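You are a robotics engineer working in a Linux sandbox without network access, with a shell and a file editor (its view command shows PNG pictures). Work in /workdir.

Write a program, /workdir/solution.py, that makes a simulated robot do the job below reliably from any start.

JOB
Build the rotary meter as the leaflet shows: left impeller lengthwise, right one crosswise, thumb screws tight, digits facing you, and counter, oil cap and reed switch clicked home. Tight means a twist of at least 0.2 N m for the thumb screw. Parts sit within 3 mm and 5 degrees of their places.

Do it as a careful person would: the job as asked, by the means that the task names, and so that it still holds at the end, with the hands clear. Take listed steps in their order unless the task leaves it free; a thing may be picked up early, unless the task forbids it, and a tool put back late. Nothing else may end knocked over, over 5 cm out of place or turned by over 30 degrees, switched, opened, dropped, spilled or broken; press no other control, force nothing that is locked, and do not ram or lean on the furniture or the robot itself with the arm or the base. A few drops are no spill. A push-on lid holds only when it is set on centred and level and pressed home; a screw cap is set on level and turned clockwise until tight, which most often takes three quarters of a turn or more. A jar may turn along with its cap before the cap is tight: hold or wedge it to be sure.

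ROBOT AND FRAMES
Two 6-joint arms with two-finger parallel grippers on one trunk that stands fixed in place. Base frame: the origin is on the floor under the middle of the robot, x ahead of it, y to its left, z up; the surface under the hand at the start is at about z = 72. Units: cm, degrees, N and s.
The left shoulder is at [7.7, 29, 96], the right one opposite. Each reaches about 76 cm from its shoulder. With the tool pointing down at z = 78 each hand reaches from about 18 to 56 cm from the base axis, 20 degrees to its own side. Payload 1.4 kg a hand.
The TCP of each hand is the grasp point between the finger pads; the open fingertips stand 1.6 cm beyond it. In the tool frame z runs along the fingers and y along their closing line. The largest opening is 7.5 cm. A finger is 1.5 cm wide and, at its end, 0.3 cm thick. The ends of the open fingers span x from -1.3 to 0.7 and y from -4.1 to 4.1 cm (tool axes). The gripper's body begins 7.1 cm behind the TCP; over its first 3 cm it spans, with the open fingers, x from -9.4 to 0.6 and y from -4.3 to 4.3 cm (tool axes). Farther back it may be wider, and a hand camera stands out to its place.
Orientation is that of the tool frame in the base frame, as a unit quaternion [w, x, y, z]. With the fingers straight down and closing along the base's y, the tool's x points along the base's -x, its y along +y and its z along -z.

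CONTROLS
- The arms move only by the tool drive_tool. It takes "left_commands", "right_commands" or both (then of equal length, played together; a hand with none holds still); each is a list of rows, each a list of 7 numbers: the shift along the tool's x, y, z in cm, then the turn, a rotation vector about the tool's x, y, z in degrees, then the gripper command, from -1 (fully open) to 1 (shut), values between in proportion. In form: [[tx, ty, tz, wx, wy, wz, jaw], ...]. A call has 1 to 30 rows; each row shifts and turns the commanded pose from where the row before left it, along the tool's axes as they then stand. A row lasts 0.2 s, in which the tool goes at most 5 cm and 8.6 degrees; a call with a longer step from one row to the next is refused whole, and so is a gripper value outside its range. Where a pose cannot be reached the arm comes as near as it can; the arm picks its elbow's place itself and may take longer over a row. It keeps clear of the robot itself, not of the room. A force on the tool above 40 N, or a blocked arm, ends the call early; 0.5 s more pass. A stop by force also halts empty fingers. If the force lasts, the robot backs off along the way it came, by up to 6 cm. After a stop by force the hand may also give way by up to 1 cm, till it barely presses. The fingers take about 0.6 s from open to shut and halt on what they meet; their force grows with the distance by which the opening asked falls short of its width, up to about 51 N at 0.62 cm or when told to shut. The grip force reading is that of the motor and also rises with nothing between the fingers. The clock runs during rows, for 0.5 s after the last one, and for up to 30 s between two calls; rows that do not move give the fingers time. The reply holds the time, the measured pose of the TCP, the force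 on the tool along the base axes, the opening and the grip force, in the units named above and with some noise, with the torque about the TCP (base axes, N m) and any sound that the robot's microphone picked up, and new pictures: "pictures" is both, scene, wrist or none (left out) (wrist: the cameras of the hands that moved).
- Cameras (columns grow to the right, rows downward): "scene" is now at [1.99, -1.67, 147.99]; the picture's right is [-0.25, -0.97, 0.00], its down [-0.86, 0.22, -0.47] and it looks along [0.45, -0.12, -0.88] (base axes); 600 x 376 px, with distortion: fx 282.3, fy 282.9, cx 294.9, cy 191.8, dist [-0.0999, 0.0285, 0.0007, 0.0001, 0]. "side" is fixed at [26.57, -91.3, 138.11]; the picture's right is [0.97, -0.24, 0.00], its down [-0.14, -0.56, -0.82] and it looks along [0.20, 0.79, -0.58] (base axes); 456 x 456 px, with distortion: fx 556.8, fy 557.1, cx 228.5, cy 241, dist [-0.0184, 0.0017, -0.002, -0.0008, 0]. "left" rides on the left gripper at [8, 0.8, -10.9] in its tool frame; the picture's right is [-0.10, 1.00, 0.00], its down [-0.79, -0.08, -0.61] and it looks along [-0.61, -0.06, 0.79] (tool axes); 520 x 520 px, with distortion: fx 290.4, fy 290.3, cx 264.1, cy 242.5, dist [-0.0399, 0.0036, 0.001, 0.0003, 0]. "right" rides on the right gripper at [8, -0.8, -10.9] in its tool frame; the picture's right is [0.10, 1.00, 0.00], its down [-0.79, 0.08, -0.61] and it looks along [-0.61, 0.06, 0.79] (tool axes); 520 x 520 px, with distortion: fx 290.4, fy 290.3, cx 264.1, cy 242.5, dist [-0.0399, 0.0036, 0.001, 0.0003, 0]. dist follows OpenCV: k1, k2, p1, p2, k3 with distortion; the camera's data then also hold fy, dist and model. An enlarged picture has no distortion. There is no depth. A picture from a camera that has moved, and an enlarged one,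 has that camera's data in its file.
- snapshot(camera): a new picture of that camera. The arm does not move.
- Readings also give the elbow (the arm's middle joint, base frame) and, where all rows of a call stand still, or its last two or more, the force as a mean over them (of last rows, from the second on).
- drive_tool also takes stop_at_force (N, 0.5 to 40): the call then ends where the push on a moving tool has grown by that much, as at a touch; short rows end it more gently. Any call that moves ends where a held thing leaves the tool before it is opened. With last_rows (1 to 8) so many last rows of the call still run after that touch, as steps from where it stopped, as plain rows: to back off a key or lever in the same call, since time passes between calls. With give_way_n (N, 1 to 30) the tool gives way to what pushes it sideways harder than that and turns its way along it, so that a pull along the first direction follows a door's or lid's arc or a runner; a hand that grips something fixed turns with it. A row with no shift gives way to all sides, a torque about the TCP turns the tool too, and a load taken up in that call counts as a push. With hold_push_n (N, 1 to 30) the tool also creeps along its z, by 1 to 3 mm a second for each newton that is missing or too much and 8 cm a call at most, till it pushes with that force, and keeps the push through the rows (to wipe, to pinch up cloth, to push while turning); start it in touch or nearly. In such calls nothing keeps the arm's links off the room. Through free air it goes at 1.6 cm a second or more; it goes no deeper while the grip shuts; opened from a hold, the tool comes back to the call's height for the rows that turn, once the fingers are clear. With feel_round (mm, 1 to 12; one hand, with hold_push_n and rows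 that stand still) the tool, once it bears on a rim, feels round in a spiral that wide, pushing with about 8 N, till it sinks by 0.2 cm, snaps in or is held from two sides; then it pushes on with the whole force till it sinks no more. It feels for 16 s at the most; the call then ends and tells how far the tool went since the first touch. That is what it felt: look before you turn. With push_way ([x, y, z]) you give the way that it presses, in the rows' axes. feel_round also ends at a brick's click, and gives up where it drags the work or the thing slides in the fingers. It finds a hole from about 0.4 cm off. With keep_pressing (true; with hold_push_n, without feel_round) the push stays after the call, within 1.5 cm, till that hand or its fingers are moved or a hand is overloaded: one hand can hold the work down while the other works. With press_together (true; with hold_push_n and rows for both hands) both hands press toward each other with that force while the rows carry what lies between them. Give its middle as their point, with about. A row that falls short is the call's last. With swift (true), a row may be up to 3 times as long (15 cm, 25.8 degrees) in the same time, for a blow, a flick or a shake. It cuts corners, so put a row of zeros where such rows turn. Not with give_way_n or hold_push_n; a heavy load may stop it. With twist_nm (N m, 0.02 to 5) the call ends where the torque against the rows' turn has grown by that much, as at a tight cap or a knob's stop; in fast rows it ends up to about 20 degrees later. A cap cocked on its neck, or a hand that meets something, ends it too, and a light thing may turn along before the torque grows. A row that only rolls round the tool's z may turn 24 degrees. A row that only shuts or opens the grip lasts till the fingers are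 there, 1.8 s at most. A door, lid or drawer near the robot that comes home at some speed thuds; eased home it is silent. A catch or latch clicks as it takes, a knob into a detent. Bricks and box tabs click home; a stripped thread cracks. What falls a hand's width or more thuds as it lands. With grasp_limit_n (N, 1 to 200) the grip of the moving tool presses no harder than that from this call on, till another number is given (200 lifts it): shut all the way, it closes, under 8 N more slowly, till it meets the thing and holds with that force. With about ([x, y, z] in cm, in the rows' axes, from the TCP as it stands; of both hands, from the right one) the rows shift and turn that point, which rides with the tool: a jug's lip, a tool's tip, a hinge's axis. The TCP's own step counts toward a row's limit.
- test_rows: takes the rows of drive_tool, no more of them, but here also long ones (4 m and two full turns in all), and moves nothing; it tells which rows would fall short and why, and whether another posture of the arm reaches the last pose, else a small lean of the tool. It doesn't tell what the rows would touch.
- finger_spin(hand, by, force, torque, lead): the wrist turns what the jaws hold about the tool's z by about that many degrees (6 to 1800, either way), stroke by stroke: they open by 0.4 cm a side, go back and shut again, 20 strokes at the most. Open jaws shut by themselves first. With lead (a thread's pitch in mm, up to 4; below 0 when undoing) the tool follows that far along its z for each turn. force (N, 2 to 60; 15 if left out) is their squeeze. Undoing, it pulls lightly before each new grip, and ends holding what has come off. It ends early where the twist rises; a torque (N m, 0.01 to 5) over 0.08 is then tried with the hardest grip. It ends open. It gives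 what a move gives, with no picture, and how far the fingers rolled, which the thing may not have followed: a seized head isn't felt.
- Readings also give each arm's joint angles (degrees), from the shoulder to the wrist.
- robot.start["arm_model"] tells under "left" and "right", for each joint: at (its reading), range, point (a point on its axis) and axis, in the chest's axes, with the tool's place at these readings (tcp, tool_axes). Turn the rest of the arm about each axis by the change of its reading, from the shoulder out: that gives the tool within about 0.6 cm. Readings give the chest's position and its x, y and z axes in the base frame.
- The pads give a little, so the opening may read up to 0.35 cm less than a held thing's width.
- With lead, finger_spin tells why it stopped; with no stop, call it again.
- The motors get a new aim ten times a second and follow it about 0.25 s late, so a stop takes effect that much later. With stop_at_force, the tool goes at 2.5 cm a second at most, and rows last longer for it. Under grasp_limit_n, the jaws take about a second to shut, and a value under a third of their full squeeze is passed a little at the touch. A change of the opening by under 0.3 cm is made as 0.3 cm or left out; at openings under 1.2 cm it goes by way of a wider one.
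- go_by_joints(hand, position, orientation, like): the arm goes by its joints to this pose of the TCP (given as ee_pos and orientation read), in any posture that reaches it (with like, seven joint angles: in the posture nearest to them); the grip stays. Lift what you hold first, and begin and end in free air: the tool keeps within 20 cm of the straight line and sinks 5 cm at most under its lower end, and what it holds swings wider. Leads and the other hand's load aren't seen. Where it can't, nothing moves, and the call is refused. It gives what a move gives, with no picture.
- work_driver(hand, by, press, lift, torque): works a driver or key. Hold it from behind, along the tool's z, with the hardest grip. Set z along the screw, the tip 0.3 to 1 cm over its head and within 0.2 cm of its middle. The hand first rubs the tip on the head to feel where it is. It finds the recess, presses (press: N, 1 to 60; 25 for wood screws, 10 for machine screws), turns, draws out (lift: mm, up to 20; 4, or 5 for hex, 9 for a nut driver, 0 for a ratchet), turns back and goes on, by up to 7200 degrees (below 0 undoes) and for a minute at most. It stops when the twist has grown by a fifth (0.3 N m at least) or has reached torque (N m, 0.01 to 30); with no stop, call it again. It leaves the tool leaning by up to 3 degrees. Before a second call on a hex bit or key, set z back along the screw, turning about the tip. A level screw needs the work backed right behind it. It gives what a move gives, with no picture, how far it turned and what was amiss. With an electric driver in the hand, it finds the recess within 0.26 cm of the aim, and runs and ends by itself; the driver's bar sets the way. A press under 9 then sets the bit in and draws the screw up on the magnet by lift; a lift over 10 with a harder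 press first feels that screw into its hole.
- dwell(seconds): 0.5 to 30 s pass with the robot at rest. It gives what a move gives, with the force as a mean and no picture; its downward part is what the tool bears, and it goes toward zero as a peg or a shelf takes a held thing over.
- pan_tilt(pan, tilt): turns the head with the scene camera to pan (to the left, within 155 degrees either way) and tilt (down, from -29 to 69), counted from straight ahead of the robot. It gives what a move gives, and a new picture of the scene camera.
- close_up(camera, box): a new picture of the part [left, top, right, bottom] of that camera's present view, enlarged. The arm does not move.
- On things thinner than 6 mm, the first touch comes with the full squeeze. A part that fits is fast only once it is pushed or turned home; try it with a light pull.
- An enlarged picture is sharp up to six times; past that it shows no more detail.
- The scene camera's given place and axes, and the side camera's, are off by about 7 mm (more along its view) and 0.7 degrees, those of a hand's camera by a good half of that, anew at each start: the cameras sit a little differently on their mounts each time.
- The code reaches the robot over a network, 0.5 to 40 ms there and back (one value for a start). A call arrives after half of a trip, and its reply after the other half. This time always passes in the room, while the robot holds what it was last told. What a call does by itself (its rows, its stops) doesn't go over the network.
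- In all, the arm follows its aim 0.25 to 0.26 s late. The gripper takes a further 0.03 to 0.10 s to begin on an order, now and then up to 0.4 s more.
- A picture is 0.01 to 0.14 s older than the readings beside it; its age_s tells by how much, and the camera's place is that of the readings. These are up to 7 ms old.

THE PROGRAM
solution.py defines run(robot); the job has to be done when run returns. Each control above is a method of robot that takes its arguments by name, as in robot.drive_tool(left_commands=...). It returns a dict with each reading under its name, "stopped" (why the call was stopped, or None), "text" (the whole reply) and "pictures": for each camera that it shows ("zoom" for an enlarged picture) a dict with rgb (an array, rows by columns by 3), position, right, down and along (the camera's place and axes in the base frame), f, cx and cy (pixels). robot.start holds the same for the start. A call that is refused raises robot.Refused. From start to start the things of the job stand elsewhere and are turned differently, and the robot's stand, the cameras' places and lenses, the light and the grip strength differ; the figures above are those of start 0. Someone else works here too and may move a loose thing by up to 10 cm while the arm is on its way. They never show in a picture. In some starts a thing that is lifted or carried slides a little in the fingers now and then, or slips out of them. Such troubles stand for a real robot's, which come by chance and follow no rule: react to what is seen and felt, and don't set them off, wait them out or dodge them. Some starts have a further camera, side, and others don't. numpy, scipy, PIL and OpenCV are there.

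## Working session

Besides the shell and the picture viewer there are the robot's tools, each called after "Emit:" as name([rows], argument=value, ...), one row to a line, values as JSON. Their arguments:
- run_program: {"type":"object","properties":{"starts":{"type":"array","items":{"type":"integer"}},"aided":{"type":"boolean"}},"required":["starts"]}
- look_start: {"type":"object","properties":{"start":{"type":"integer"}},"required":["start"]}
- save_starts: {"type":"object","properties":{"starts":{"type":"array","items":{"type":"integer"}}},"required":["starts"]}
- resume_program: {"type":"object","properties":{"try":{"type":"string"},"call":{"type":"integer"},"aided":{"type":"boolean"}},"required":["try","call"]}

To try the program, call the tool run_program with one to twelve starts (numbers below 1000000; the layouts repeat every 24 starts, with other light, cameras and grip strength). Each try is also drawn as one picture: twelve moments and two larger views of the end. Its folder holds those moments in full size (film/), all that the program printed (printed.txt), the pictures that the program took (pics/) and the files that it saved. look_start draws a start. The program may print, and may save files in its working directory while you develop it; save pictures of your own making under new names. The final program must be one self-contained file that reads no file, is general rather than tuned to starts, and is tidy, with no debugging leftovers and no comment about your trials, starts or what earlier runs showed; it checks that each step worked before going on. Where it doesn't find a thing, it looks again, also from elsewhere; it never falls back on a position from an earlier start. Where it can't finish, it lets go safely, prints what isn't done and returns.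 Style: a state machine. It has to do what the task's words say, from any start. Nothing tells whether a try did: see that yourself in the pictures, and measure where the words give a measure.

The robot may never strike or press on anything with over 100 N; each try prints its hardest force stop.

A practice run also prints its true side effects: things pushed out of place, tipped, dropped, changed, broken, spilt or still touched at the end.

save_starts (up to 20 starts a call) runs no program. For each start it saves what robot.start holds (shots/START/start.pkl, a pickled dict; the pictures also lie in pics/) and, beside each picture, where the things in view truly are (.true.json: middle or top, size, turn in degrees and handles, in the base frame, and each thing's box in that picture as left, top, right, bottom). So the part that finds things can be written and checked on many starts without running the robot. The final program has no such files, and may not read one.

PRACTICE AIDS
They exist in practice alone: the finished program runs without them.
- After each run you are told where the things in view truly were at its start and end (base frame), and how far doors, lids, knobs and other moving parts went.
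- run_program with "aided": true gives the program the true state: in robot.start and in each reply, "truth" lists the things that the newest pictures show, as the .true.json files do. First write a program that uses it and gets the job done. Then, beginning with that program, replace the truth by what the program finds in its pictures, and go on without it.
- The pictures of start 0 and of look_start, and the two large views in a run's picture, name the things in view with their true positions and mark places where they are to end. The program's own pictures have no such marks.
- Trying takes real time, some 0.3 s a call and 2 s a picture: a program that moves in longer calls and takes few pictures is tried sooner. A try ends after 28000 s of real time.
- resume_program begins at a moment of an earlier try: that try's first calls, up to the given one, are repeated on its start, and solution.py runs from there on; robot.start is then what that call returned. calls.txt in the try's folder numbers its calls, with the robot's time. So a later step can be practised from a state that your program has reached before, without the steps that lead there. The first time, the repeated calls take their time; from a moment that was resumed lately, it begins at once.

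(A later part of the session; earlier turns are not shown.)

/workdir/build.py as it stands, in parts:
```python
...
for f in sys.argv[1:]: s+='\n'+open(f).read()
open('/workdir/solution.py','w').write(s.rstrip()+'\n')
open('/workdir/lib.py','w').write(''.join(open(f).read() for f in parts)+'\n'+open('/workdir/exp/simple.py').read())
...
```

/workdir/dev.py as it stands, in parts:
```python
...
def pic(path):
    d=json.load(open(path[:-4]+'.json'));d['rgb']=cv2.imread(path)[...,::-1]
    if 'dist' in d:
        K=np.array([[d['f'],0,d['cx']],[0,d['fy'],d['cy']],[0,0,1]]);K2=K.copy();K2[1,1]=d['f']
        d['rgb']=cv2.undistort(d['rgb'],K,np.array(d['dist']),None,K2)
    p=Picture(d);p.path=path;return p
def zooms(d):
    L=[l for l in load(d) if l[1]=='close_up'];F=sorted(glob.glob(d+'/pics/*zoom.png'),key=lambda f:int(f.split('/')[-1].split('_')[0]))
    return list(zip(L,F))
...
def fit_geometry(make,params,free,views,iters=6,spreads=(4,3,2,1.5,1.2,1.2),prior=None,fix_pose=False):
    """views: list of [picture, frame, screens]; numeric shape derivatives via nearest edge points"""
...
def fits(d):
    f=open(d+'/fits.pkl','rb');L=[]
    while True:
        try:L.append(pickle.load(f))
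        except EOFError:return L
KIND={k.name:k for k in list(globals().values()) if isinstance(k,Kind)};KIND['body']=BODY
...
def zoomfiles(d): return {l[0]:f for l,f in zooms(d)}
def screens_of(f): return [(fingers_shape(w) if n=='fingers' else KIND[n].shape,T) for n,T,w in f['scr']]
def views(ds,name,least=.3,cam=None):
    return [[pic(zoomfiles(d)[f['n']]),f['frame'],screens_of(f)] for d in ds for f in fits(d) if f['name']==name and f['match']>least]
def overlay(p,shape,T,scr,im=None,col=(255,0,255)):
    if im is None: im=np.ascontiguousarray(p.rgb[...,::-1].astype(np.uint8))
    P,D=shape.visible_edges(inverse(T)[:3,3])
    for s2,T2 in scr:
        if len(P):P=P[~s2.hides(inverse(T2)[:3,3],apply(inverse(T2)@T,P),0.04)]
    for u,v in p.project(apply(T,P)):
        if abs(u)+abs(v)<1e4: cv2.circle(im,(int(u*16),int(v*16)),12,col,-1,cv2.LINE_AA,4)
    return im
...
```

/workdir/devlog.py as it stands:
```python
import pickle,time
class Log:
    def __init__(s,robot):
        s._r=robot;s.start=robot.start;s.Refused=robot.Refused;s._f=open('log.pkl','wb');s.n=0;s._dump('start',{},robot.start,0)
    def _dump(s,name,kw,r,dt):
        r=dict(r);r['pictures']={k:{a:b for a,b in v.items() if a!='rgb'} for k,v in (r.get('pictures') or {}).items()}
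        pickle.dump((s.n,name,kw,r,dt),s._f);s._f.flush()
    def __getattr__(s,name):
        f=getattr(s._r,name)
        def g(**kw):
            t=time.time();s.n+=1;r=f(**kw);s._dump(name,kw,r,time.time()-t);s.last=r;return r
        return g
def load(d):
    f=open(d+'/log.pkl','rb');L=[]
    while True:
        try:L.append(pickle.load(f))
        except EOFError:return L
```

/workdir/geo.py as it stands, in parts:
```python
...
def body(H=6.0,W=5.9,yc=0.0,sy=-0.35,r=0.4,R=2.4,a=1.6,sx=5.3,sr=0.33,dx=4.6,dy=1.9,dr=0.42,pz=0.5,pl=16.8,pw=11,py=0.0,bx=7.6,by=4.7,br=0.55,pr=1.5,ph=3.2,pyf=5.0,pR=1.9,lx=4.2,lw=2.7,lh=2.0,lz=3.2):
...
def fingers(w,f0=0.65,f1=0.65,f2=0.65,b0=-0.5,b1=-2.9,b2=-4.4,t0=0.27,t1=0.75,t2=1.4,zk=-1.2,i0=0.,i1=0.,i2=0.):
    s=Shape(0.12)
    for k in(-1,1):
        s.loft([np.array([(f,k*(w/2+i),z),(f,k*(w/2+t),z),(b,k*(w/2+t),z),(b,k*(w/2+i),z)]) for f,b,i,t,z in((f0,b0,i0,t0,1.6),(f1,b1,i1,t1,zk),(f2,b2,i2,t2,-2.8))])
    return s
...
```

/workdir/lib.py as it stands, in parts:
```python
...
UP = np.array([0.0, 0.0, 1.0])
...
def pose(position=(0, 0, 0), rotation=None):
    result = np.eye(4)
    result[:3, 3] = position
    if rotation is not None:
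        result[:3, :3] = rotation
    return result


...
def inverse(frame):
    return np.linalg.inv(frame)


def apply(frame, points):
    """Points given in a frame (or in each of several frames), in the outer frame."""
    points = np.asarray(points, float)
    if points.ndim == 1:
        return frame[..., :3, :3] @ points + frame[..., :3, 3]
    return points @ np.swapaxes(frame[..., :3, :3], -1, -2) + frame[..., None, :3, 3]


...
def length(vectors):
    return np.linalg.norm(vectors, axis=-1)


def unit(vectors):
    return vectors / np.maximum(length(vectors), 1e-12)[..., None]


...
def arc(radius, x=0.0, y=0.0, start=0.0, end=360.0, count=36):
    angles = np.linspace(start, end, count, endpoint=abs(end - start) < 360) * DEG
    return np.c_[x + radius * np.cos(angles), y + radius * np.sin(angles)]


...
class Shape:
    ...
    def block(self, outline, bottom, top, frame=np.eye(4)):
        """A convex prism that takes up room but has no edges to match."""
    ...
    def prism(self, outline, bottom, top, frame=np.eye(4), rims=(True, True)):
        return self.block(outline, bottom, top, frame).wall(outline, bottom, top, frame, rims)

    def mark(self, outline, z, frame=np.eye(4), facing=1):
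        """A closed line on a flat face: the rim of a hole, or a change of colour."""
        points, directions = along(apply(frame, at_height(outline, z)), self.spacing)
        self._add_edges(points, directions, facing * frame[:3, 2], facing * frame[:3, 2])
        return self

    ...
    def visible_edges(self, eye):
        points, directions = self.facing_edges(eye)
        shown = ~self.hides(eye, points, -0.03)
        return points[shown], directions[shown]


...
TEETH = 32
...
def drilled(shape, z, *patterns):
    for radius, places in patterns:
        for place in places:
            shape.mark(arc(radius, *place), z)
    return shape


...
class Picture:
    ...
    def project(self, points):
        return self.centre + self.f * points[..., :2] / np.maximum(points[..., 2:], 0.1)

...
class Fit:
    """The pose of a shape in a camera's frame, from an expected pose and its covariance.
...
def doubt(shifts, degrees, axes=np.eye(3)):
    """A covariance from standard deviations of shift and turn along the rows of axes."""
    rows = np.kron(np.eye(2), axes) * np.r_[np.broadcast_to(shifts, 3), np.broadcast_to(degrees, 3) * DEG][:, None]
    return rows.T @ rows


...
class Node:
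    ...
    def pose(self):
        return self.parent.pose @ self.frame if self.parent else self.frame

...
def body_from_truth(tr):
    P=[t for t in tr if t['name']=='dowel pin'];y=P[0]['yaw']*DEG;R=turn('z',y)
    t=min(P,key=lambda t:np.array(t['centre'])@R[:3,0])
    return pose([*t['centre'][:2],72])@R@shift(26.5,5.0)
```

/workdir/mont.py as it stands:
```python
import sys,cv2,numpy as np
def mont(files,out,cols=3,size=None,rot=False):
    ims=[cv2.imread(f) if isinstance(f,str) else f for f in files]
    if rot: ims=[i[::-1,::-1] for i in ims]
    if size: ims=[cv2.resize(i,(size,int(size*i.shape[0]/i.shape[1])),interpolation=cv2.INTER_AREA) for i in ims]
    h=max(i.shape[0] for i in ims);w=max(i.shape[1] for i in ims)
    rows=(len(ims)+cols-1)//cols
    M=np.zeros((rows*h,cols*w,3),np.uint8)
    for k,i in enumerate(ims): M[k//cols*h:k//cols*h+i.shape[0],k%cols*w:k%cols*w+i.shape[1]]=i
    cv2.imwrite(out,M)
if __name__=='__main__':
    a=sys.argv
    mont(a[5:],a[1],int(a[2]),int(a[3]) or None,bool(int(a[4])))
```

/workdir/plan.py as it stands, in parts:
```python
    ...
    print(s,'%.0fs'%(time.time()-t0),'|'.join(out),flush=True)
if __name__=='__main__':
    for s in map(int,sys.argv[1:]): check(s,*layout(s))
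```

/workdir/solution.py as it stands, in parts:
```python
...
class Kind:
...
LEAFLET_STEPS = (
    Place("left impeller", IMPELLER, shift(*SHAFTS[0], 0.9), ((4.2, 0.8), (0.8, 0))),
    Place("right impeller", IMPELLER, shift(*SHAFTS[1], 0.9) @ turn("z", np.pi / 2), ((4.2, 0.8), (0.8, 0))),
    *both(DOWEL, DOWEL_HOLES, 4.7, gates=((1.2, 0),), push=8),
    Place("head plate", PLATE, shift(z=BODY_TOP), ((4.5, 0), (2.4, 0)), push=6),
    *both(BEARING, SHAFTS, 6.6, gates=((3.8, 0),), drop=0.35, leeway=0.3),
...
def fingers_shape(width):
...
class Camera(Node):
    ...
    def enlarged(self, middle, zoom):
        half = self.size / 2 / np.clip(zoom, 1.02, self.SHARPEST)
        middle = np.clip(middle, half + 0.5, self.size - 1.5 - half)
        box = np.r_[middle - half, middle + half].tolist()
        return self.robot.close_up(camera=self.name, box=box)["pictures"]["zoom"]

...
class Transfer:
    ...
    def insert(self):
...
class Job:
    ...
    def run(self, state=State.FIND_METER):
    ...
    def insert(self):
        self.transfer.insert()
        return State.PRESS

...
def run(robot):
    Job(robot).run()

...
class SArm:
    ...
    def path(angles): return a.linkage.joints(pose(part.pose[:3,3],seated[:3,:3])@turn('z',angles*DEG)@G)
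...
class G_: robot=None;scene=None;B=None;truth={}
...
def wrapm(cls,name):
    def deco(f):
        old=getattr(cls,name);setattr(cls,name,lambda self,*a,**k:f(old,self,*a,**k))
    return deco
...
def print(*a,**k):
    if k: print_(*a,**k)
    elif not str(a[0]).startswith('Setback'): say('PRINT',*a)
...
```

```bash
cd /workdir && head -20 exp/e7.py | cut -c1-200; cat src/e_picture.py
```

```text
def run(robot):
    say(list(robot.start.keys()),list((robot.start.get('pictures') or {}).keys()))
    L=load('/workdir/runs/013_start0');st=L[0][3]
    robot.start.setdefault('arm_model',st['arm_model'])
    robot.start['pictures']={k:robot.snapshot(camera=k)['pictures'][k] for k in('scene','left','right')}
    robot.start['truth']=st['truth']
    robot=Log(robot);c=Cell(robot)
    for a in c.arms:a.anchor()
    c.begin()
    for t in c.parts:
        if t.found and (abs(apply(inverse(c.B),t.middle))[:2]<(7,3)).all():
            t.put(inverse(c.B)@t.pose,doubt(.1,1),c.body);t.built=True
    steps=[(GEAR,shift(-1.6,0,7.7),2.7,[10]),(GEAR,shift(1.6,0,7.7),2.7,[10]),(MAGNET,shift(-1.6,0,9.1),1.3,[10]),(COVER,shift(0,0,7.3),3.1,[10]),(SCREW,shift(-5.3,-.4,5.9),5.4,[3]),
      (COUNTER,shift(-1.6,0,11.3),.8,[5,10,15,20,28]),(CAP,shift(2.5,1.3,11.3),.9,[5,10,15,20,28]),(REED,shift(-1.6,.6,13.5),1.4,[5,10,15,20,28])]
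    for kind,S,entry,push in steps:
        P=[(c.plan(t,c.body.pose@S,entry),t) for t in c.parts if t.kind is kind and t.found and not t.built]
        if not P: continue
        p,t=min(P,key=lambda p:p[0][0])
        if len(p)==1: say('NOPLAN',kind.name);continue
        _,a,G,w,spin=p;refs=[c.body]+[o for o in c.parts if o.built and o.kind in(PLATE,COVER,COUNTER)]
# ---------------------------------------------------------------------------
# Pictures, and fitting the edges of a shape to them
# ---------------------------------------------------------------------------

def stated_camera(data):
    axes = np.array([data["right"], data["down"], data["along"]]).T
    return pose(data["position"], Rotation.from_matrix(axes).as_matrix())


def stitched(tiles):
    """One large picture out of enlarged parts of the same view."""
    f = tiles[0]["f"]
    boxes = np.array([(np.array([[0, 0], np.subtract(tile["rgb"].shape[1::-1], 1)])
                       - [tile["cx"], tile["cy"]]) * f / tile["f"] for tile in tiles])
    origin = boxes[:, 0].min(0)
    size = (boxes[:, 1].max(0) - origin).astype(int)
    rgb = np.zeros((size[1], size[0], 3), np.uint8)
    for tile, box in zip(tiles, boxes):
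        warp = np.c_[np.eye(2) * f / tile["f"], box[0] - origin]
        cv2.warpAffine(np.ascontiguousarray(tile["rgb"]), warp, tuple(size), rgb,
                       borderMode=cv2.BORDER_TRANSPARENT)
    return dict(tiles[0], rgb=rgb, cx=-origin[0], cy=-origin[1])


class Picture:
    """An enlarged, and so undistorted, picture. Points are given in the camera's frame."""

    DIRECTIONS, FARTHEST_SHIFT = 12, 260

    def __init__(self, data):
        self.rgb = np.asarray(data["rgb"], np.float32)
        self.f = data["f"]
        self.centre = np.array([data["cx"], data["cy"]])
        self.size = np.array(self.rgb.shape[1::-1])
        self.stated = stated_camera(data)
        self.tone = np.log(self.rgb + 30)
        self.brightness = np.percentile(self.tone[::8, ::8], 60)
        self._smooth, self._maps = {}, {}

    def project(self, points):
        return self.centre + self.f * points[..., :2] / np.maximum(points[..., 2:], 0.1)

    def rays(self, pixels):
        return unit(np.concatenate([(pixels - self.centre) / self.f, np.ones_like(pixels[..., :1])], -1))

    def holds(self, pixels, border=2):
        return ((pixels >= border) & (pixels <= self.size - 1 - border)).all(-1)

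    def outline(self, frame, points, directions):
        """Pixels of edge points of a shape at a frame, and the edges' normals in the picture."""
        pixels = self.project(apply(frame, points))
        tangent = unit(self.project(apply(frame, points + 0.01 * directions)) - pixels)
        return pixels, tangent[..., ::-1] * [1, -1]

    def smooth(self, grain):
        if grain not in self._smooth:
            self._smooth[grain] = cv2.GaussianBlur(self.tone, (0, 0), 0.7 * grain)
        return self._smooth[grain]

    @staticmethod
    def _contrast(change):
        """The size of a change of tone, in which a change of colour counts extra."""
        light = change.mean(-1)
        return np.sqrt(light ** 2 + 3 * ((change - light[..., None]) ** 2).mean(-1))

    def edge_maps(self, grain):
        """For each direction of the normal, how much every grain-th pixel looks like such an edge (0 to 100)."""
        if grain not in self._maps:
            tone = self.smooth(grain)[::grain, ::grain]
            across, down = (cv2.Sobel(tone, cv2.CV_32F, *order, scale=1 / 8) for order in ((1, 0), (0, 1)))
            xx, yy, both = (self._contrast(change) ** 2 for change in (across, down, across + down))
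            angles = np.arange(self.DIRECTIONS, dtype=np.float32) * np.float32(np.pi / self.DIRECTIONS)
            squares = [abs(c * c * xx + s * s * yy + c * s * (both - xx - yy))
                       for c, s in zip(np.cos(angles), np.sin(angles))]
            peak = functools.reduce(np.maximum, squares) + 1e-12
            ridge = 100 * np.sqrt(peak) / (np.sqrt(cv2.dilate(peak, np.ones((3, 3), np.uint8))) + 0.025)
            self._maps[grain] = np.array([((square / peak) ** 3 * ridge).astype(np.uint8) for square in squares])
        return self._maps[grain]

    def direction_bins(self, normals):
        angles = np.arctan2(normals[..., 1], normals[..., 0])
        return np.round(angles * self.DIRECTIONS / np.pi).astype(int) % self.DIRECTIONS

    def shares(self, normals):
        """Weights for the points of an outline, by which its long straight parts don't outvote the rest."""
        bins = self.direction_bins(normals)
        counts = np.bincount(bins, minlength=self.DIRECTIONS)
        weights = (np.roll(counts, 1) + counts + np.roll(counts, -1))[bins] ** -0.5
        return weights / weights.sum()

    def best_shifts(self, pixels, normals, reach, grain, count):
        """The shifts of an outline, within reach pixels, that put it best onto edges, and their scores."""
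        span = int(min(reach, self.FARTHEST_SHIFT) / grain) + 1
        maps = self.edge_maps(grain)
        places = np.round(np.clip(pixels, -self.size / 2, 1.5 * self.size) / grain).astype(int)
        low, high = places.min(0) - span, places.max(0) + span + 1
        window = np.full((self.DIRECTIONS, *(high - low)[::-1]), 15, np.uint8)
        (left, top), (right, bottom) = np.clip([low, high], 0, maps.shape[:0:-1])
        if left < right and top < bottom:
            window[:, top - low[1]:bottom - low[1], left - low[0]:right - low[0]] = maps[:, top:bottom, left:right]
        total = np.zeros((2 * span + 1, 2 * span + 1), np.float32)
        for (u, v), k, share in zip(places - span - low, self.direction_bins(normals), np.float32(self.shares(normals))):
            total += share * window[k, v:v + 2 * span + 1, u:u + 2 * span + 1]
        rows, columns = np.nonzero((total == cv2.dilate(total, np.ones((5, 5), np.uint8)))
                                   & (total >= 0.7 * total.max()))
        order = np.argsort(-total[rows, columns])[:count]
        return (np.c_[columns, rows][order] - span) * float(grain), total[rows, columns][order]

    def has_colour(self, colour, tones):
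        """Whether tones have a colour; darkness counts from the picture's usual brightness."""
        weights, least = colour
        return (tones - self.brightness) @ weights > least

    def tinted_share(self, kind, frame, screens):
        """The least share, over a part's tints, of visible points at which the picture has their colour."""
        least = 1.0
        for colour, points in kind.tints:
            facing = seen = apply(frame, points[~kind.shape.hides(inverse(frame)[:3, 3], points, -0.04)])
            for shape, place in screens:
                seen = seen[~shape.hides(inverse(place)[:3, 3], apply(inverse(place), seen), 0)]
            pixels = self.project(seen)
            columns, rows = pixels[self.holds(pixels)].round().astype(int).T
            least = min(least, self.has_colour(colour, self.tone[rows, columns]).sum()
                        / max(len(rows), 0.7 * len(facing), 1))
        return least

    def nearest_edges(self, pixels, normals, spread):
        """Along each normal, the way in pixels to the likeliest edge, and how clear it is (0 to 1)."""
        grain = 1 if spread < 4 else 2 if spread < 10 else 4
        steps = np.arange(-int(2.5 * spread / grain) - 3, int(2.5 * spread / grain) + 4) * grain
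        tone = 0
        for aside in (-1.5, 0, 1.5):
            base = pixels + aside * grain * normals[:, ::-1] * [1, -1]
            grid = (base[:, None] + steps[:, None] * normals[:, None]).astype(np.float32)
            tone = tone + cv2.remap(self.smooth(grain), grid, None, cv2.INTER_LINEAR,
                                    borderMode=cv2.BORDER_REPLICATE) / 3
        slope = self._contrast(tone[:, 2:] - tone[:, :-2]) / 2
        before, middle, after = slope[:, :-2], slope[:, 1:-1], slope[:, 2:]
        places = steps[2:-2] + grain * np.clip(
            0.5 * (after - before) / np.maximum(2 * middle - before - after, 1e-6), -0.5, 0.5)
        clear = np.where((middle >= before) & (middle > after), middle ** 2 / (middle ** 2 + 0.015 ** 2), 0)
        best = (clear * middle ** 0.3 * np.exp(-0.5 * (places / spread) ** 2)).argmax(1)
        rows = np.arange(len(pixels))
        return places[rows, best], clear[rows, best]

    def sensitivity(self, frame, points, normals):
        """Pixels along each normal per nudge of the shape in its own frame."""
        seen = apply(frame, points)
        pull = np.c_[normals, -(normals * seen[:, :2]).sum(1) / seen[:, 2]] * self.f / seen[:, 2:]
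        pull = pull @ frame[:3, :3]
        return np.c_[pull, np.cross(points, pull)]


def screens_before(shape, frame, others):
    """Those (shape, frame) pairs that lie near the line of sight to a shape at a frame."""
    sight = unit(apply(frame, shape.middle))
    return [(other, place) for other, place in others
            if length(np.cross(apply(place, other.middle), sight)) < shape.radius + other.radius]


class Fit:
    """The pose of a shape in a camera's frame, from an expected pose and its covariance.

    screens lists the (shape, frame) pairs that may hide it. match is the share of its visible
    edges that the picture bears out, and information what the picture tells about the pose.
    """

    FEWEST_POINTS = 14

    def __init__(self, picture, shape, expected, covariance, screens=(), spins=(0,)):
        self.picture, self.shape, self.expected, self.screens = picture, shape, expected, screens
        self.stiffness = np.linalg.inv(covariance + 1e-8 * np.eye(6))
        self.frame, self.match, self.count, self.information = expected, 0.0, 0, np.zeros((6, 6))
        self.merit = -np.inf
        self.scale = picture.f / max(length(apply(expected, shape.corners.mean(0))), 1)
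        for spin in spins:
            for frame, spread in self._first_guesses(expected @ turn("z", spin), covariance):
                self._refine(frame, spread)

    @property
    def surprise(self):
        """How many standard deviations the pose lies from the expected one."""
        return self._surprise(self.frame)

    def _surprise(self, frame):
        step = step_of(inverse(self.expected) @ frame)
        return np.sqrt(step @ self.stiffness @ step)

    def _edges(self, frame):
        points, directions = self.shape.visible_edges(inverse(frame)[:3, 3])
        seen = apply(frame, points)
        shown = self.picture.holds(self.picture.project(seen))
        seen -= 0.2 * unit(seen)
        for shape, place in self.screens:
            local = inverse(place)
            shown[shown] = ~shape.hides(local[:3, 3], apply(local, seen[shown]), 0.04)
        return points[shown], directions[shown]

    def _first_guesses(self, frame, covariance):
        """Poses to refine, found by sliding outlines over the picture, with their doubt in pixels.

        Where the pose is very doubtful, outlines are drawn for a grid of poses: along the two ways that slide
        the outline, and the two that bend it most.
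        """
        picture = self.picture
        points, directions = self._edges(frame)
        if len(points) < self.FEWEST_POINTS:
            return []
        self.count = max(self.count, len(points))
        pixels, normals = picture.outline(frame, points, directions)
        slide = np.array([picture.sensitivity(frame, points, np.tile(axis, (len(points), 1))).mean(0)
                          for axis in np.eye(2)])
        root = np.linalg.cholesky(covariance + 1e-9 * np.eye(6))
        _, slides, axes = np.linalg.svd(slide @ root)
        sliding, others = np.split(axes @ root.T, [2])
        rows = picture.sensitivity(frame, points, normals) / np.sqrt(len(points))
        _, bends, axes = np.linalg.svd(rows @ others.T, full_matrices=False)
        ways = np.vstack([sliding, axes[:2] @ others])
        strides = np.maximum(np.r_[80 / slides, 4.5 / bends[:2]], (1.7, 1.7, 1, 1))
        reach = min(3.5, 0.6 * strides[0]) * slides[0] + 3
        bending = min(length(bends), 0.8 * strides[2] * bends[0])
        grain = int(np.clip(min(0.7 * bending, np.ptp(pixels, axis=0).max() / 30), 1 + (reach > 80), 8))
        grid = [mix for mix in np.array(list(itertools.product(range(-3, 4), repeat=4))) * strides
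                if mix @ mix < 3.8 ** 2]
        every = 1 + 2 * (len(grid) * len(points) > 20000)
        guesses = []
        for mix in grid:
            trial = frame @ nudge(mix @ ways)
            outline = picture.outline(trial, points[::every], directions[::every])
            guesses += [(score, trial, move) for move, score in zip(*picture.best_shifts(*outline, reach, grain, 4))]
        gain = sliding.T @ np.linalg.inv(slide @ sliding.T)
        return [(trial @ nudge(gain @ move), np.clip(bending, 1.5 * grain, 3 * grain))
                for _, trial, move in sorted(guesses, key=lambda guess: -guess[0])[:4 + 2 * (len(grid) > 1)]]

    def _refine(self, frame, spread):
        picture = self.picture
        finest = max(0.8, 0.012 * self.scale)
        for k, blur in enumerate(np.r_[np.geomspace(max(spread, finest), finest, 8), finest, finest]):
            if k % 3 == 0:
                points, directions = self._edges(frame)
                if len(points) < self.FEWEST_POINTS:
                    return
            pixels, normals = picture.outline(frame, points, directions)
            misses, clear = picture.nearest_edges(pixels, normals, 1.3 * blur)
            rows = picture.sensitivity(frame, points, normals)
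            strayed = step_of(inverse(self.expected) @ frame)
            step = np.zeros(6)
            for _ in range(3):
                weights = clear / (1 + ((misses - rows @ step) / blur) ** 2) ** 2 / blur ** 2
                information = rows.T @ (weights[:, None] * rows)
                step = np.linalg.solve(information + self.stiffness,
                                       rows.T @ (weights * misses) - self.stiffness @ strayed)
            frame = frame @ nudge(step)
        support = clear * np.exp(-0.5 * ((misses - rows @ step) / finest) ** 2)
        match = support @ picture.shares(normals) * min(1, len(points) / (0.7 * self.count))
        merit = match - 0.004 * self._surprise(frame) ** 2
        if merit > self.merit:
            self.frame, self.match, self.merit = frame, match, merit
            self.information = information * min(1, 100 / len(points))


Find = collections.namedtuple("Find", "score frame rest")


def best_first(finds):
    return sorted(finds, key=lambda find: -find.score)


@dataclass
class Patch:
    """A level patch on which a part may rest in some ways, turned by some degrees or else by any."""

    middle: tuple
    reach: tuple
    rests: tuple = (STANDING,)
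    yaws: range = None

    @property
    def corners(self):
        return self.middle + np.array(list(itertools.product((-1, 0, 1), (-1, 0, 1), (0, 1)))) * (*self.reach, 5)

    def holds(self, point, border=0.0):
        return (abs(point[:2] - self.middle[:2]) <= np.add(self.reach, border)).all()

    def cells(self, size):
        counts = np.ceil(2 * np.array(self.reach) / size)
        xs, ys = ((np.arange(count) + 0.5 - count / 2) * size for count in counts)
        return [np.add(self.middle, (x, y, 0)) for x in xs for y in ys]


class Search:
    """Looks for a kind of part all over a patch. view is the patch's frame in that of the camera."""

    CELL_ANGLE, ROUGH_GUESSES, FINE_GUESSES, FITS, LEAST_MATCH = 0.13, 2000, 150, 14, 0.42

    def __init__(self, picture, view, kind, screens=()):
        self.picture, self.view, self.kind, self.shape, self.screens = picture, view, kind, kind.shape, screens
        self.eye = inverse(view)[:3, 3]

    def finds(self, patch, allowed=bool):
        """All that looks like the part and is allowed, the best first."""
        rough = (guess for guess in best_first(self._guesses(patch))[:self.ROUGH_GUESSES]
                 if allowed(guess) and self._tinted(self.view @ guess.frame) > 0.45)
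        tried, found = [], []
        for _, frame, rest in best_first(map(self._sharpened, itertools.islice(rough, self.FINE_GUESSES))):
            if len(tried) < self.FITS and not any(self._alike(frame, other) for other in tried):
                tried.append(frame)
                fit = Fit(self.picture, self.shape, self.view @ frame, rest.covariance(0.3, 4),
                          self._screens_of(self.view @ frame), self.kind.spins)
                if fit.match > self.LEAST_MATCH and self._shows_enough(fit) and self._tinted(fit.frame) > 0.6:
                    found.append(Find((fit.merit - 0.3) * np.sqrt(fit.count), inverse(self.view) @ fit.frame, rest))
        return best_first(found)

    def _alike(self, frame, other):
        gap = gap_between(frame @ pose(self.shape.middle), other @ pose(self.shape.middle))
        return length(gap[:3]) < 0.3 and length(gap[3:]) < 5 * DEG

    def _shows_enough(self, fit):
        return fit.count > 0.35 * len(self.shape.visible_edges(inverse(fit.frame)[:3, 3])[0])

    def _tinted(self, frame):
        return self.picture.tinted_share(self.kind, frame, self._screens_of(frame))

    def _screens_of(self, frame):
        return screens_before(self.shape, frame, self.screens)

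    def _scale(self, point):
        """Pixels per cm at a point."""
        return self.picture.f / max(apply(self.view, point)[2], 1)

    def _grain(self, point, fineness):
        return int(np.clip(self._scale(point) * self.shape.radius / fineness, 1, 12))

    def _guesses(self, patch):
        kind = self.kind
        size = self.CELL_ANGLE * length(self.eye - patch.middle)
        reach = min(0.65 * size, 1.3 * max(patch.reach))
        for cell, rest in itertools.product(patch.cells(size), patch.rests):
            if self._worth_a_look(cell + kind.shape.middle, reach + kind.shape.radius):
                folds = 1 if rest.lying else kind.folds
                yaws = np.array(patch.yaws or range(0, 360 // folds, 10)) * DEG if folds else kind.spins
                for frame in turn("z", yaws) @ rest.frame:
                    frame[:3, 3] += cell - apply(frame, kind.shape.middle) * [1, 1, 0]
                    yield from (guess for guess in self._slid(frame, rest, reach, self._grain(cell, 16))
                                if patch.holds(apply(guess.frame, kind.shape.middle)))

    def _sharpened(self, guess):
        middle = apply(guess.frame, self.shape.middle)
        yaws = np.array((-3.3, 0, 3.3)) * DEG if guess.rest.lying or self.kind.folds else self.kind.spins
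        finer = [found for frame in pose(middle) @ turn("z", yaws) @ pose(-middle) @ guess.frame
                 for found in self._slid(frame, guess.rest, 0.12 * self.shape.radius, self._grain(middle, 34))]
        score, frame, rest = best_first(finer)[0]
        return Find(score * min(self._tinted(self.view @ frame), 0.9), frame, rest)

    def _worth_a_look(self, point, reach):
        pixel, reach = self.picture.project(apply(self.view, point)), reach * self._scale(point)
        (left, top), (right, bottom) = np.clip([pixel - reach, pixel + reach], 0, self.picture.size).astype(int)
        tones = self.picture.smooth(2)[top:bottom:2, left:right:2]
        return tones.size and all(self.picture.has_colour(colour, tones).any() for colour, _ in self.kind.tints)

    def _slid(self, frame, rest, reach, grain):
        """The best places, within reach, to which a frame slides on its level."""
        points, directions = self.shape.visible_edges(apply(inverse(frame), self.eye))
        every = 1 + 2 * (len(points) // 160)
        pixels, normals = self.picture.outline(self.view @ frame, points[::every], directions[::every])
        middle = apply(frame, points.mean(0))
        shifts, scores = self.picture.best_shifts(pixels, normals, reach * self._scale(middle), grain, 3)
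        rays = self.picture.rays(self.picture.project(apply(self.view, middle)) + shifts) @ self.view[:3, :3]
        places = self.eye + rays * (middle[2] - self.eye[2]) / np.minimum(rays[:, 2:], -1e-3)
        return [Find(score, pose(place - middle) @ frame, rest) for score, place in zip(scores, places)]
```

```bash
cd /workdir && cat > exp/ck.py <<'E'
import os
def _ids(robot):
    d={'robot':robot}
    for k,v in globals().items():
        if isinstance(v,(Kind,Rest)) or (isinstance(v,type) and v.__module__==Kind.__module__): d[k]=v
        if isinstance(v,Kind): d[k+'.shape']=v.shape
    for p in LEAFLET_STEPS: d['step '+p.name]=p
    return d
def ck_save(job,state,path):
    back={id(v):k for k,v in _ids(job.robot).items()}
    class P(pickle.Pickler):
        def persistent_id(s,o): return back.get(id(o)) or ('fingers' if isinstance(o,Shape) else None)
    with open(path,'wb') as f: P(f).dump((job,state,G_.B))
def ck_load(robot,path):
    d=_ids(robot);d['fingers']=fingers_shape(4.)
    class U(pickle.Unpickler):
        def persistent_load(s,k): return d[k]
    job,state,G_.B=U(open(path,'rb')).load();G_.scene=job.scene
    for a in job.scene.arms: a.fingers.shape=fingers_shape(a.width);a.reply={k:v for k,v in a.reply.items() if k!='pictures'}
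    return job,state
def ck_state(name):
    @wrapm(Job,name)
    def _(old,j):
        os.makedirs('ck',exist_ok=True);ck_save(j,name,'ck/%d_%s.pkl'%(G_.robot.n,name));return old(j)
for st_ in ('choose','insert','tighten','grasp'): ck_state(st_)
E
cat > replay.py <<'E'
# ./py replay.py 017_0 N : replays the run's own solution offline up to call N, writing checkpoints to /workdir/rep/017_0/ck
import sys,glob,os,json,cv2,numpy as np
sys.path.insert(0,'/workdir')
from devlog import load
class Stop(BaseException): pass
class Fake:
    class Refused(Exception): pass
    def __init__(s,d,N,first=0):
        s.L=load(d);s.N=N;s.i=first;s.start=s.L[0][3]
        for k,v in s.start['pictures'].items(): v['rgb']=np.zeros({'scene':(376,600,3),'side':(456,456,3)}.get(k,(520,520,3)),np.uint8)
        Z=[l[0] for l in s.L if l[1]=='close_up'];F=sorted(glob.glob(d+'/pics/*zoom.png'),key=lambda f:int(f.split('/')[-1].split('_')[0]));s.Z=dict(zip(Z,F))
    def __getattr__(s,name):
        def g(**kw):
            s.i+=1
            if s.i>s.N: raise Stop
            l=s.L[s.i];assert l[1]==name,(s.i,l[1],name)
            r=dict(l[3])
            if name=='close_up': r['pictures']={'zoom':dict(r['pictures']['zoom'],rgb=cv2.imread(s.Z[l[0]])[...,::-1])}
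            return r
        return g
if __name__=='__main__':
    d=os.path.abspath(glob.glob('runs/'+sys.argv[1].replace('_','_start'))[0]);o='/workdir/rep/'+sys.argv[1];os.makedirs(o,exist_ok=True);os.chdir(o)
    src=open(d+'/solution.py').read()
    if 'ck_save' not in src: src+='\n'+open('/workdir/exp/ck.py').read()
    import types;m=types.ModuleType('sol');sys.modules['sol']=m;exec(src,m.__dict__)
    try: m.run(Fake(d,int(sys.argv[2])))
    except Stop: print('stopped')
E
(time ./py replay.py 017_0 425) 2>&1 | tail -4 & (./py replay.py 017_21 470) ; wait; ls rep/017_0/ck | sort -n | tail -4;  ls rep/017_21/ck | sort -n | tail -4; tail -2 rep/017_0/out.txt; du -sh rep
```

```text
real	1m48.084s
user	1m46.363s
sys	0m0.331s
stopped
398_choose.pkl
402_choose.pkl
404_grasp.pkl
415_insert.pkl
437_choose.pkl
439_choose.pkl
441_grasp.pkl
455_insert.pkl
	trim 5.4 x0 [0.05 -0.01] [0.05 -0.01 -0.01 1.77 1.19 -0.02] h6.31
	press 1.5 0 #424 t626 [0.03 -0.07 0.01] F [4.7, -4.3, 7.0]
24M	rep
```

```bash
cd /workdir && cat > bias.py <<'E'
from dev import *
import collections
R=collections.defaultdict(list)
for d in glob.glob('runs/%s_*'%sys.argv[1]):
    L={l[0]:l for l in load(d)};B=body_from_truth(L[0][3]['truth']);cnt=collections.Counter()
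    for f in fits(d):
        k=KIND.get(f['name']);body=[T for n,T,w in f['scr'] if n=='meter body']
        if not k or not k.grips or not body or f['cam']=='scene' or f['match']<.4 or (len(sys.argv)>2 and sys.argv[2] not in k.name): continue
        key=k.name,f['w'] is not None
        M=inverse(body[0]);mid=apply(M@f['frame'],k.shape.middle)
        if length(mid[:2])>7: continue
        c=[apply(inverse(B),t['centre']) for t in L[f['n']][3].get('truth',[]) if t['name']==k.name]
        if not c or cnt[key]>11: continue
        cnt[key]+=1
        c=min(c,key=lambda c:length(c-mid));p=pic(zoomfiles(d)[f['n']])
        g=Fit(p,k.shape,f['frame'],doubt(.25,2.5),screens_of(f),k.spins)
        m2=apply(M@g.frame,k.shape.middle);s=unit(mid-M[:3,3]);up=unit(UP-s*s[2]);side=np.cross(s,up)
        R[key].append([g.match,(m2-c)@s/length(mid-M[:3,3])*100,(mid-c)@s,(mid-c)@up,(mid-c)@side,(mid-c)@unit(s*[1,1,0])])
for k,v in sorted(R.items()): print(k,len(v),np.median(v,0),np.std(v,0))
E
./py bias.py 017
```

```text
('ball bearing', False) 13 [ 0.56 -0.24 -0.03  0.02 -0.02 -0.01] [0.06 0.31 0.05 0.04 0.04 0.03]
('ball bearing', True) 27 [ 0.51  2.29  0.24  0.04 -0.01  0.21] [0.03 1.27 0.18 0.07 0.06 0.15]
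('dowel pin', False) 8 [ 0.81  0.17  0.01  0.02 -0.03  0.02] [0.08 0.7  0.09 0.02 0.04 0.07]
('dowel pin', True) 23 [ 0.83 -0.03  0.01 -0.04 -0.04 -0.02] [0.05 0.56 0.08 0.08 0.09 0.07]
('gear cover', False) 24 [ 0.74  0.35  0.08 -0.03 -0.03  0.03] [0.03 0.12 0.02 0.01 0.03 0.02]
('gear cover', True) 9 [ 0.72  0.43  0.06 -0.07  0.05 -0.  ] [0.01 0.37 0.05 0.04 0.05 0.04]
('head plate', False) 36 [ 0.9  -0.22 -0.04  0.02  0.01 -0.01] [0.04 0.16 0.03 0.02 0.04 0.03]
('head plate', True) 17 [ 0.88  0.13  0.02 -0.01  0.03 -0.  ] [0.02 0.39 0.06 0.06 0.04 0.07]
('impeller', False) 13 [ 0.73  0.14 -0.01 -0.05 -0.02 -0.05] [0.08 0.71 0.12 0.05 0.05 0.05]
('impeller', True) 38 [ 0.76  0.49  0.08 -0.02 -0.02  0.07] [0.04 0.5  0.08 0.08 0.08 0.09]
('magnet coupling', False) 2 [ 0.9   0.25  0.04 -0.   -0.01  0.03] [0.02 0.53 0.08 0.02 0.02 0.08]
('magnet coupling', True) 7 [0.89 0.5  0.07 0.03 0.   0.09] [0.02 0.65 0.1  0.09 0.04 0.13]
('thumb screw', True) 24 [ 0.65 -3.85 -0.62 -0.22 -0.07 -0.62] [0.02 0.2  0.03 0.05 0.1  0.04]
('timing gear', False) 4 [0.84 0.85 0.14 0.04 0.01 0.1 ] [0.02 0.25 0.04 0.02 0.05 0.03]
('timing gear', True) 14 [ 0.87  0.67  0.1  -0.    0.02  0.09] [0.03 0.41 0.06 0.07 0.04 0.06]
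```

```bash
cd /workdir && cat src/c_shape.py | sed -n 1,100p; cat > q.py <<'E'
from dev import *
ims=[]
for d,ns in (('runs/017_start5',(243,255,263)),('runs/017_start0',(408,))):
    F=fits(d)
    for n in ns:
        p=pic(zoomfiles(d)[n]);im=np.ascontiguousarray(p.rgb[...,::-1].astype(np.uint8));ims.append(im[::-1,::-1].copy())
        f=[f for f in F if f['n']==n][0];overlay(p,KIND[f['name']].shape,f['frame'],screens_of(f),im);ims.append(im[::-1,::-1].copy())
mont(ims[::2]+ims[1::2],'/tmp/m.png',4,440)
E
./py q.py
```

```text
# ---------------------------------------------------------------------------
# Shapes: edges to match in pictures, convex solids that hide things, skin points to keep clear of
# ---------------------------------------------------------------------------

def arc(radius, x=0.0, y=0.0, start=0.0, end=360.0, count=36):
    angles = np.linspace(start, end, count, endpoint=abs(end - start) < 360) * DEG
    return np.c_[x + radius * np.cos(angles), y + radius * np.sin(angles)]


def oblong(size_x, size_y, radius=0.01, x=0.0, y=0.0):
    """A rectangle with rounded corners, anticlockwise."""
    corners = ((1, 1), (-1, 1), (-1, -1), (1, -1))
    return np.vstack([arc(radius, x + i * (size_x / 2 - radius), y + j * (size_y / 2 - radius),
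                          90 * k, 90 * k + 90, 6) for k, (i, j) in enumerate(corners)])


def at_height(outline, z):
    return np.c_[outline, np.full(len(outline), float(z))]


def along(line, spacing, closed=True):
    """Evenly spaced points of a polyline, and its direction at each."""
    line = np.vstack([line, line[:1]]) if closed else np.asarray(line, float)
    legs = np.diff(line, axis=0)
    run = np.r_[0, np.cumsum(length(legs))]
    count = max(16 if closed else 1, round(run[-1] / spacing))
    marks = (np.arange(count) + 0.5) * run[-1] / count
    leg = np.searchsorted(run, marks) - 1
    return line[leg] + unit(legs[leg]) * (marks - run[leg])[:, None], unit(legs[leg])


class Shape:
    def __init__(self, spacing=0.2):
        self.spacing = spacing
        self.edges = np.zeros((0, 4, 3))    # point, direction, normals of the two faces that meet there
        self.sharp = np.zeros(0, bool)      # the other edges show only where they are the outline
        self.solids = []                    # the bounding planes of each convex piece
        self.corners = np.zeros((0, 3))
        self.skin = np.zeros((0, 3))
        self.core = np.zeros((0, 3))        # points well inside
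        self.middle, self.radius = np.zeros(3), 0.0

    def _add_edges(self, points, directions, first, second, sharp=True):
        rows = np.stack(np.broadcast_arrays(points, directions, first, second), 1)
        self.edges = np.vstack([self.edges, rows])
        self.sharp = np.r_[self.sharp, np.full(len(rows), sharp)]

    def solid(self, corners):
        hull = ConvexHull(corners)
        self.solids.append(np.unique(hull.equations.round(4), axis=0))
        corners = hull.points[hull.vertices]
        self.corners = np.vstack([self.corners, corners])
        self.core = np.vstack([self.core, 0.7 * corners + 0.3 * corners.mean(0)])
        self.middle = (self.corners.min(0) + self.corners.max(0)) / 2
        self.radius = length(self.corners - self.middle).max()
        return self

    def block(self, outline, bottom, top, frame=np.eye(4)):
        """A convex prism that takes up room but has no edges to match."""
        rim = along(outline, 2 * self.spacing)[0]
        levels = np.linspace(bottom, top, 2 + int((top - bottom) / (4 * self.spacing)))
        middle = rim.mean(0)
        rings = 1 + int(length(rim - middle).min() / (4 * self.spacing))
        lid = [at_height(middle + (rim[::2] - middle) * k / rings, top) for k in range(1, rings)]
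        self.skin = np.vstack([self.skin, apply(frame, np.vstack([at_height(rim, z) for z in levels] + lid))])
        return self.solid(apply(frame, np.vstack([at_height(outline[::2], z) for z in (bottom, top)])))

    def wall(self, outline, bottom, top, frame=np.eye(4), rims=(True, True)):
        """The edges of a prism: its lower and upper rim and the lines along its side."""
        def outward(directions):
            return np.cross(directions, UP) @ frame[:3, :3].T

        for z, facing, wanted in zip((bottom, top), (-1, 1), rims):
            if wanted:
                points, directions = along(at_height(outline, z), self.spacing)
                self._add_edges(apply(frame, points), directions @ frame[:3, :3].T,
                                outward(directions), facing * frame[:3, 2])
        sides = outward(unit(at_height(np.roll(outline, -1, 0) - outline, 0)))
        heights = along([[bottom], [top]], self.spacing, closed=False)[0][:, 0]
        for z in heights:
            self._add_edges(apply(frame, at_height(outline, z)), frame[:3, 2],
                            sides, np.roll(sides, 1, 0), sharp=False)
        return self

    def prism(self, outline, bottom, top, frame=np.eye(4), rims=(True, True)):
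        return self.block(outline, bottom, top, frame).wall(outline, bottom, top, frame, rims)

    def mark(self, outline, z, frame=np.eye(4), facing=1):
        """A closed line on a flat face: the rim of a hole, or a change of colour."""
        points, directions = along(apply(frame, at_height(outline, z)), self.spacing)
        self._add_edges(points, directions, facing * frame[:3, 2], facing * frame[:3, 2])
        return self

    def loft(self, sections):
        """A solid through a row of cross-sections, of which only the outline is matched."""
        for k, (near, far) in enumerate(zip(sections, sections[1:])):
            self.solid(np.vstack([near, far]))
            faces = unit(np.cross(np.roll(near, -1, 0) - near, far - near))
            faces *= np.sign(((near - near.mean(0)) * faces).sum(1))[:, None]
            for i, face in enumerate(faces):
```

View /tmp/m.png

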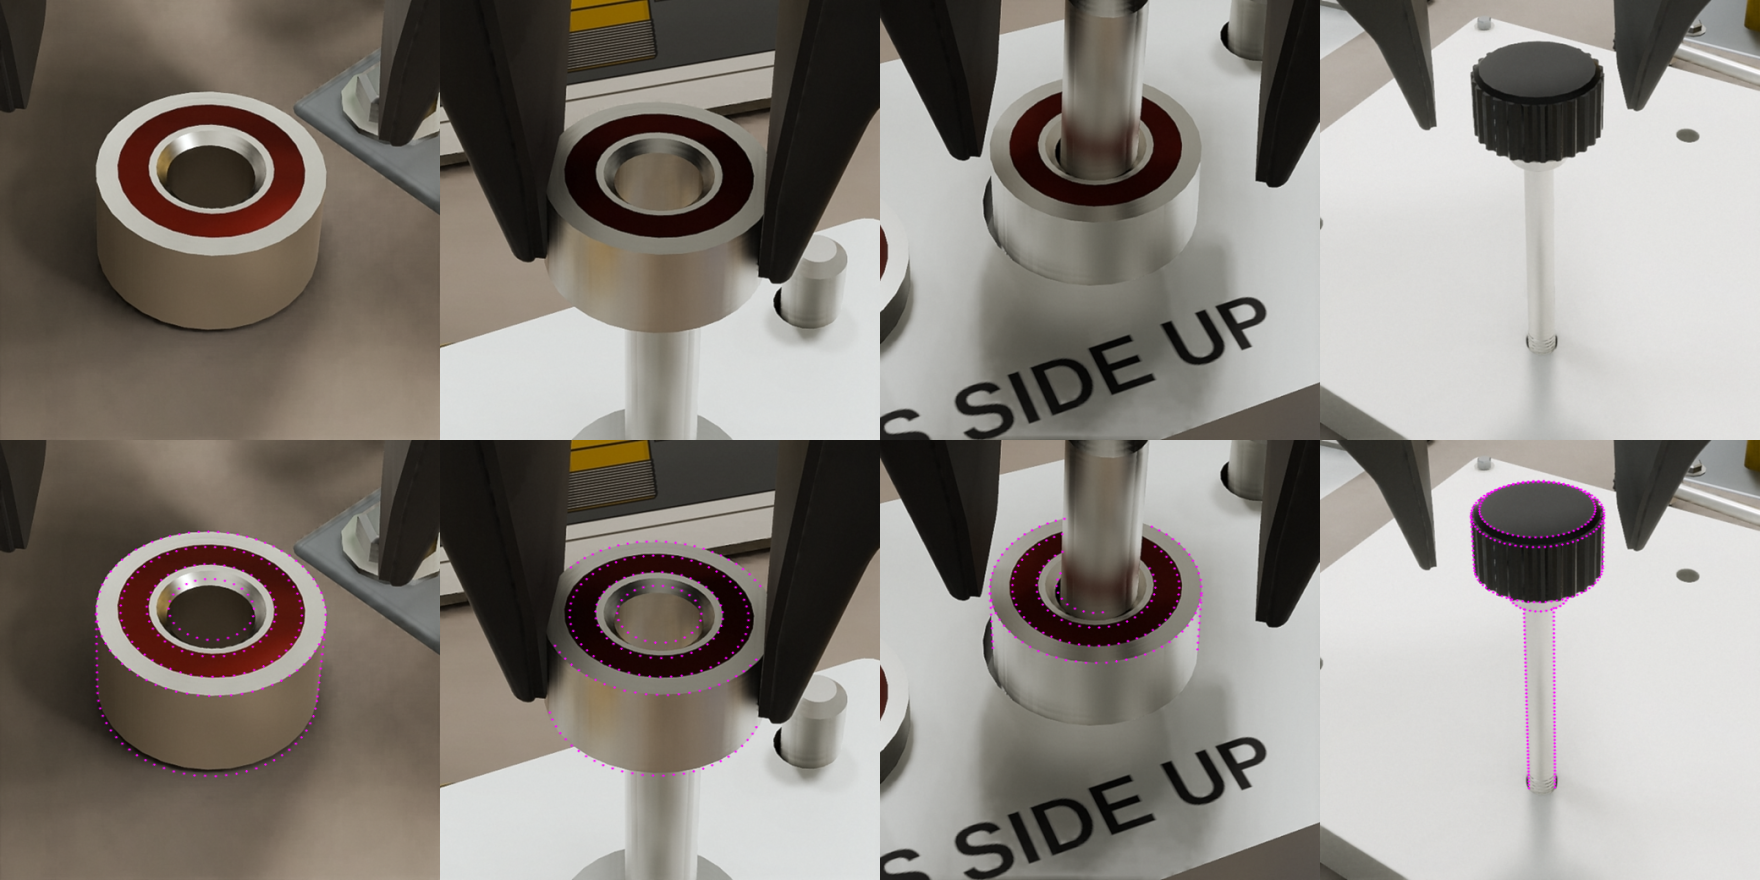

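```bash
cd /workdir && cat > g9.py <<'E'
from dev import *
def anchored(name,pat='017',most=8,near=7):
    k=KIND[name];V=[]
    for d in glob.glob('runs/%s_*'%pat):
        L={l[0]:l for l in load(d)};B=body_from_truth(L[0][3]['truth']);W=[]
        for f in fits(d):
            body=[T for n,T,w in f['scr'] if n=='meter body']
            if f['name']!=name or not body or f['cam']=='scene' or f['match']<.4: continue
            M=inverse(body[0]);mid=apply(M@f['frame'],k.shape.middle)
            c=[apply(inverse(B),t['centre']) for t in L[f['n']][3].get('truth',[]) if t['name']==k.name]
            if not c or length(mid[:2])>near: continue
            c=min(c,key=lambda c:length(c-mid));s=unit(mid-M[:3,3]);T=body[0]@pose(s*((c-mid)@s))@M@f['frame'];W.append((d,f,T))
        for d,f,T in W[::max(1,len(W)//most)]:
            s=unit(k.shape.middle-inverse(T)[:3,3]);r=np.r_[s,np.cross(k.shape.middle,s)]
            V.append([pic(zoomfiles(d)[f['n']]),T,screens_of(f),T.copy(),np.outer(r,r)/.01**2])
    print(name,len(V));return V
def ring(R,z0,h,a,b,c):
    return drilled(Shape(0.1).prism(arc(R),z0,h),h,*((r,[(0,0)]) for r in (a,b,c)))
def screw(R,z0,z1,rt,rc,zc,r,zt,tip,top):
    s=Shape(0.1).prism(arc(R),z0,z1).mark(arc(rt),top)
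    return s.prism(arc(rc),zc,z0,rims=(True,False)).prism(arc(r),zt,zc,rims=(True,False))
def gear(ri,ro,h,rh,top,rb):
    angles = (np.arange(TEETH)[:, None] + [-0.38, -0.14, 0.14, 0.38]).ravel() * 2 * np.pi / TEETH
    teeth = np.tile([ri,ro,ro,ri], TEETH)[:, None] * np.c_[np.cos(angles), np.sin(angles)]
    return Shape(0.08).block(arc(1.55), 0, h).mark(teeth, h).prism(arc(rh), h, top).mark(arc(rb), top)
if __name__=='__main__':
  S=(6,5,4,3,2,1.5,1.2,1.2)
  if sys.argv[1]=='a':
    p=dict(R=1.1,z0=.1,h=1.1,a=.9,b=.6,c=.52);fit_geometry(ring,p,['R','z0','a','b','c'],anchored('ball bearing',near=14),8,S)
    p=dict(R=1.1,z0=0,h=1.2,a=.945,b=.62,c=.45);fit_geometry(ring,p,['R','z0','a','b','c'],anchored('magnet coupling',near=14),8,S)
    p=dict(ri=1.49,ro=1.675,h=.8,rh=.8,top=1.4,rb=.46);fit_geometry(gear,p,['ri','ro','rh','top','rb'],anchored('timing gear'),6)
  else:
    p=dict(R=1.25,z0=7.08,z1=8.2,rt=1.08,rc=.59,zc=6.42,r=.3,zt=.1,tip=.2,top=8.3);fit_geometry(screw,p,['R','z0','z1','rt','rc','zc','r','zt'],anchored('thumb screw',most=12),8,S)
E
./py g9.py a & ./py g9.py b; wait
```

```text
thumb screw 28
match 0.66 R=1.260, z0=7.144, z1=8.238, rt=1.152, rc=0.587, zc=6.405, r=0.267, zt=-0.058
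ball bearing 28
match 0.83 R=1.103, z0=0.095, a=0.893, b=0.602, c=0.526
magnet coupling 9
match 0.82 R=1.102, z0=0.027, a=0.947, b=0.622, c=0.455
timing gear 18
match 0.82 ri=1.476, ro=1.663, rh=0.797, top=1.395, rb=0.454
```

```bash
cd /workdir && cat > q.py <<'E'
from g9 import *
V=anchored('thumb screw',most=4)
W=[v for v in views(['runs/017_start0','runs/017_start21','runs/014_start0'],'thumb screw')][:0]
p=dict(R=1.25,z0=7.1,z1=8.2,rt=1.08,rc=.6,zc=6.4,r=.3,zt=.15,tip=.2,top=8.3)
ims=[];sh=screw(**p)
for v in (V[0],V[-1]):
    im=np.ascontiguousarray((255*(v[0].rgb[...,::-1]/255)**.6).astype(np.uint8));f=Fit(v[0],sh,v[1],doubt(.3,3),v[2]);print(f.match,length(apply(f.frame,sh.middle))-length(apply(v[1],sh.middle)))
    for z in (7.4,.6):
        u,w=v[0].project(apply(f.frame,z*UP)).astype(int);r=95 if z>1 else 45;up=440/(2*r)
        c=cv2.resize(cv2.getRectSubPix(im,(2*r,2*r),(u-.5,w-.5)),(440,440),interpolation=cv2.INTER_CUBIC)
        P,_=sh.visible_edges(inverse(f.frame)[:3,3])
        for a,b in (v[0].project(apply(f.frame,P))-[u-r,w-r]+.5)*up-.5: cv2.circle(c,(int(a*16),int(b*16)),14,(255,0,255),-1,cv2.LINE_AA,4)
        ims.append(c[::-1,::-1].copy())
mont(ims,'/tmp/m.png',4,440)
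E
./py q.py
```

```text
thumb screw 9
0.628698151949222 -0.03222447483819124
0.6524961309674239 -0.19004712807127788
```

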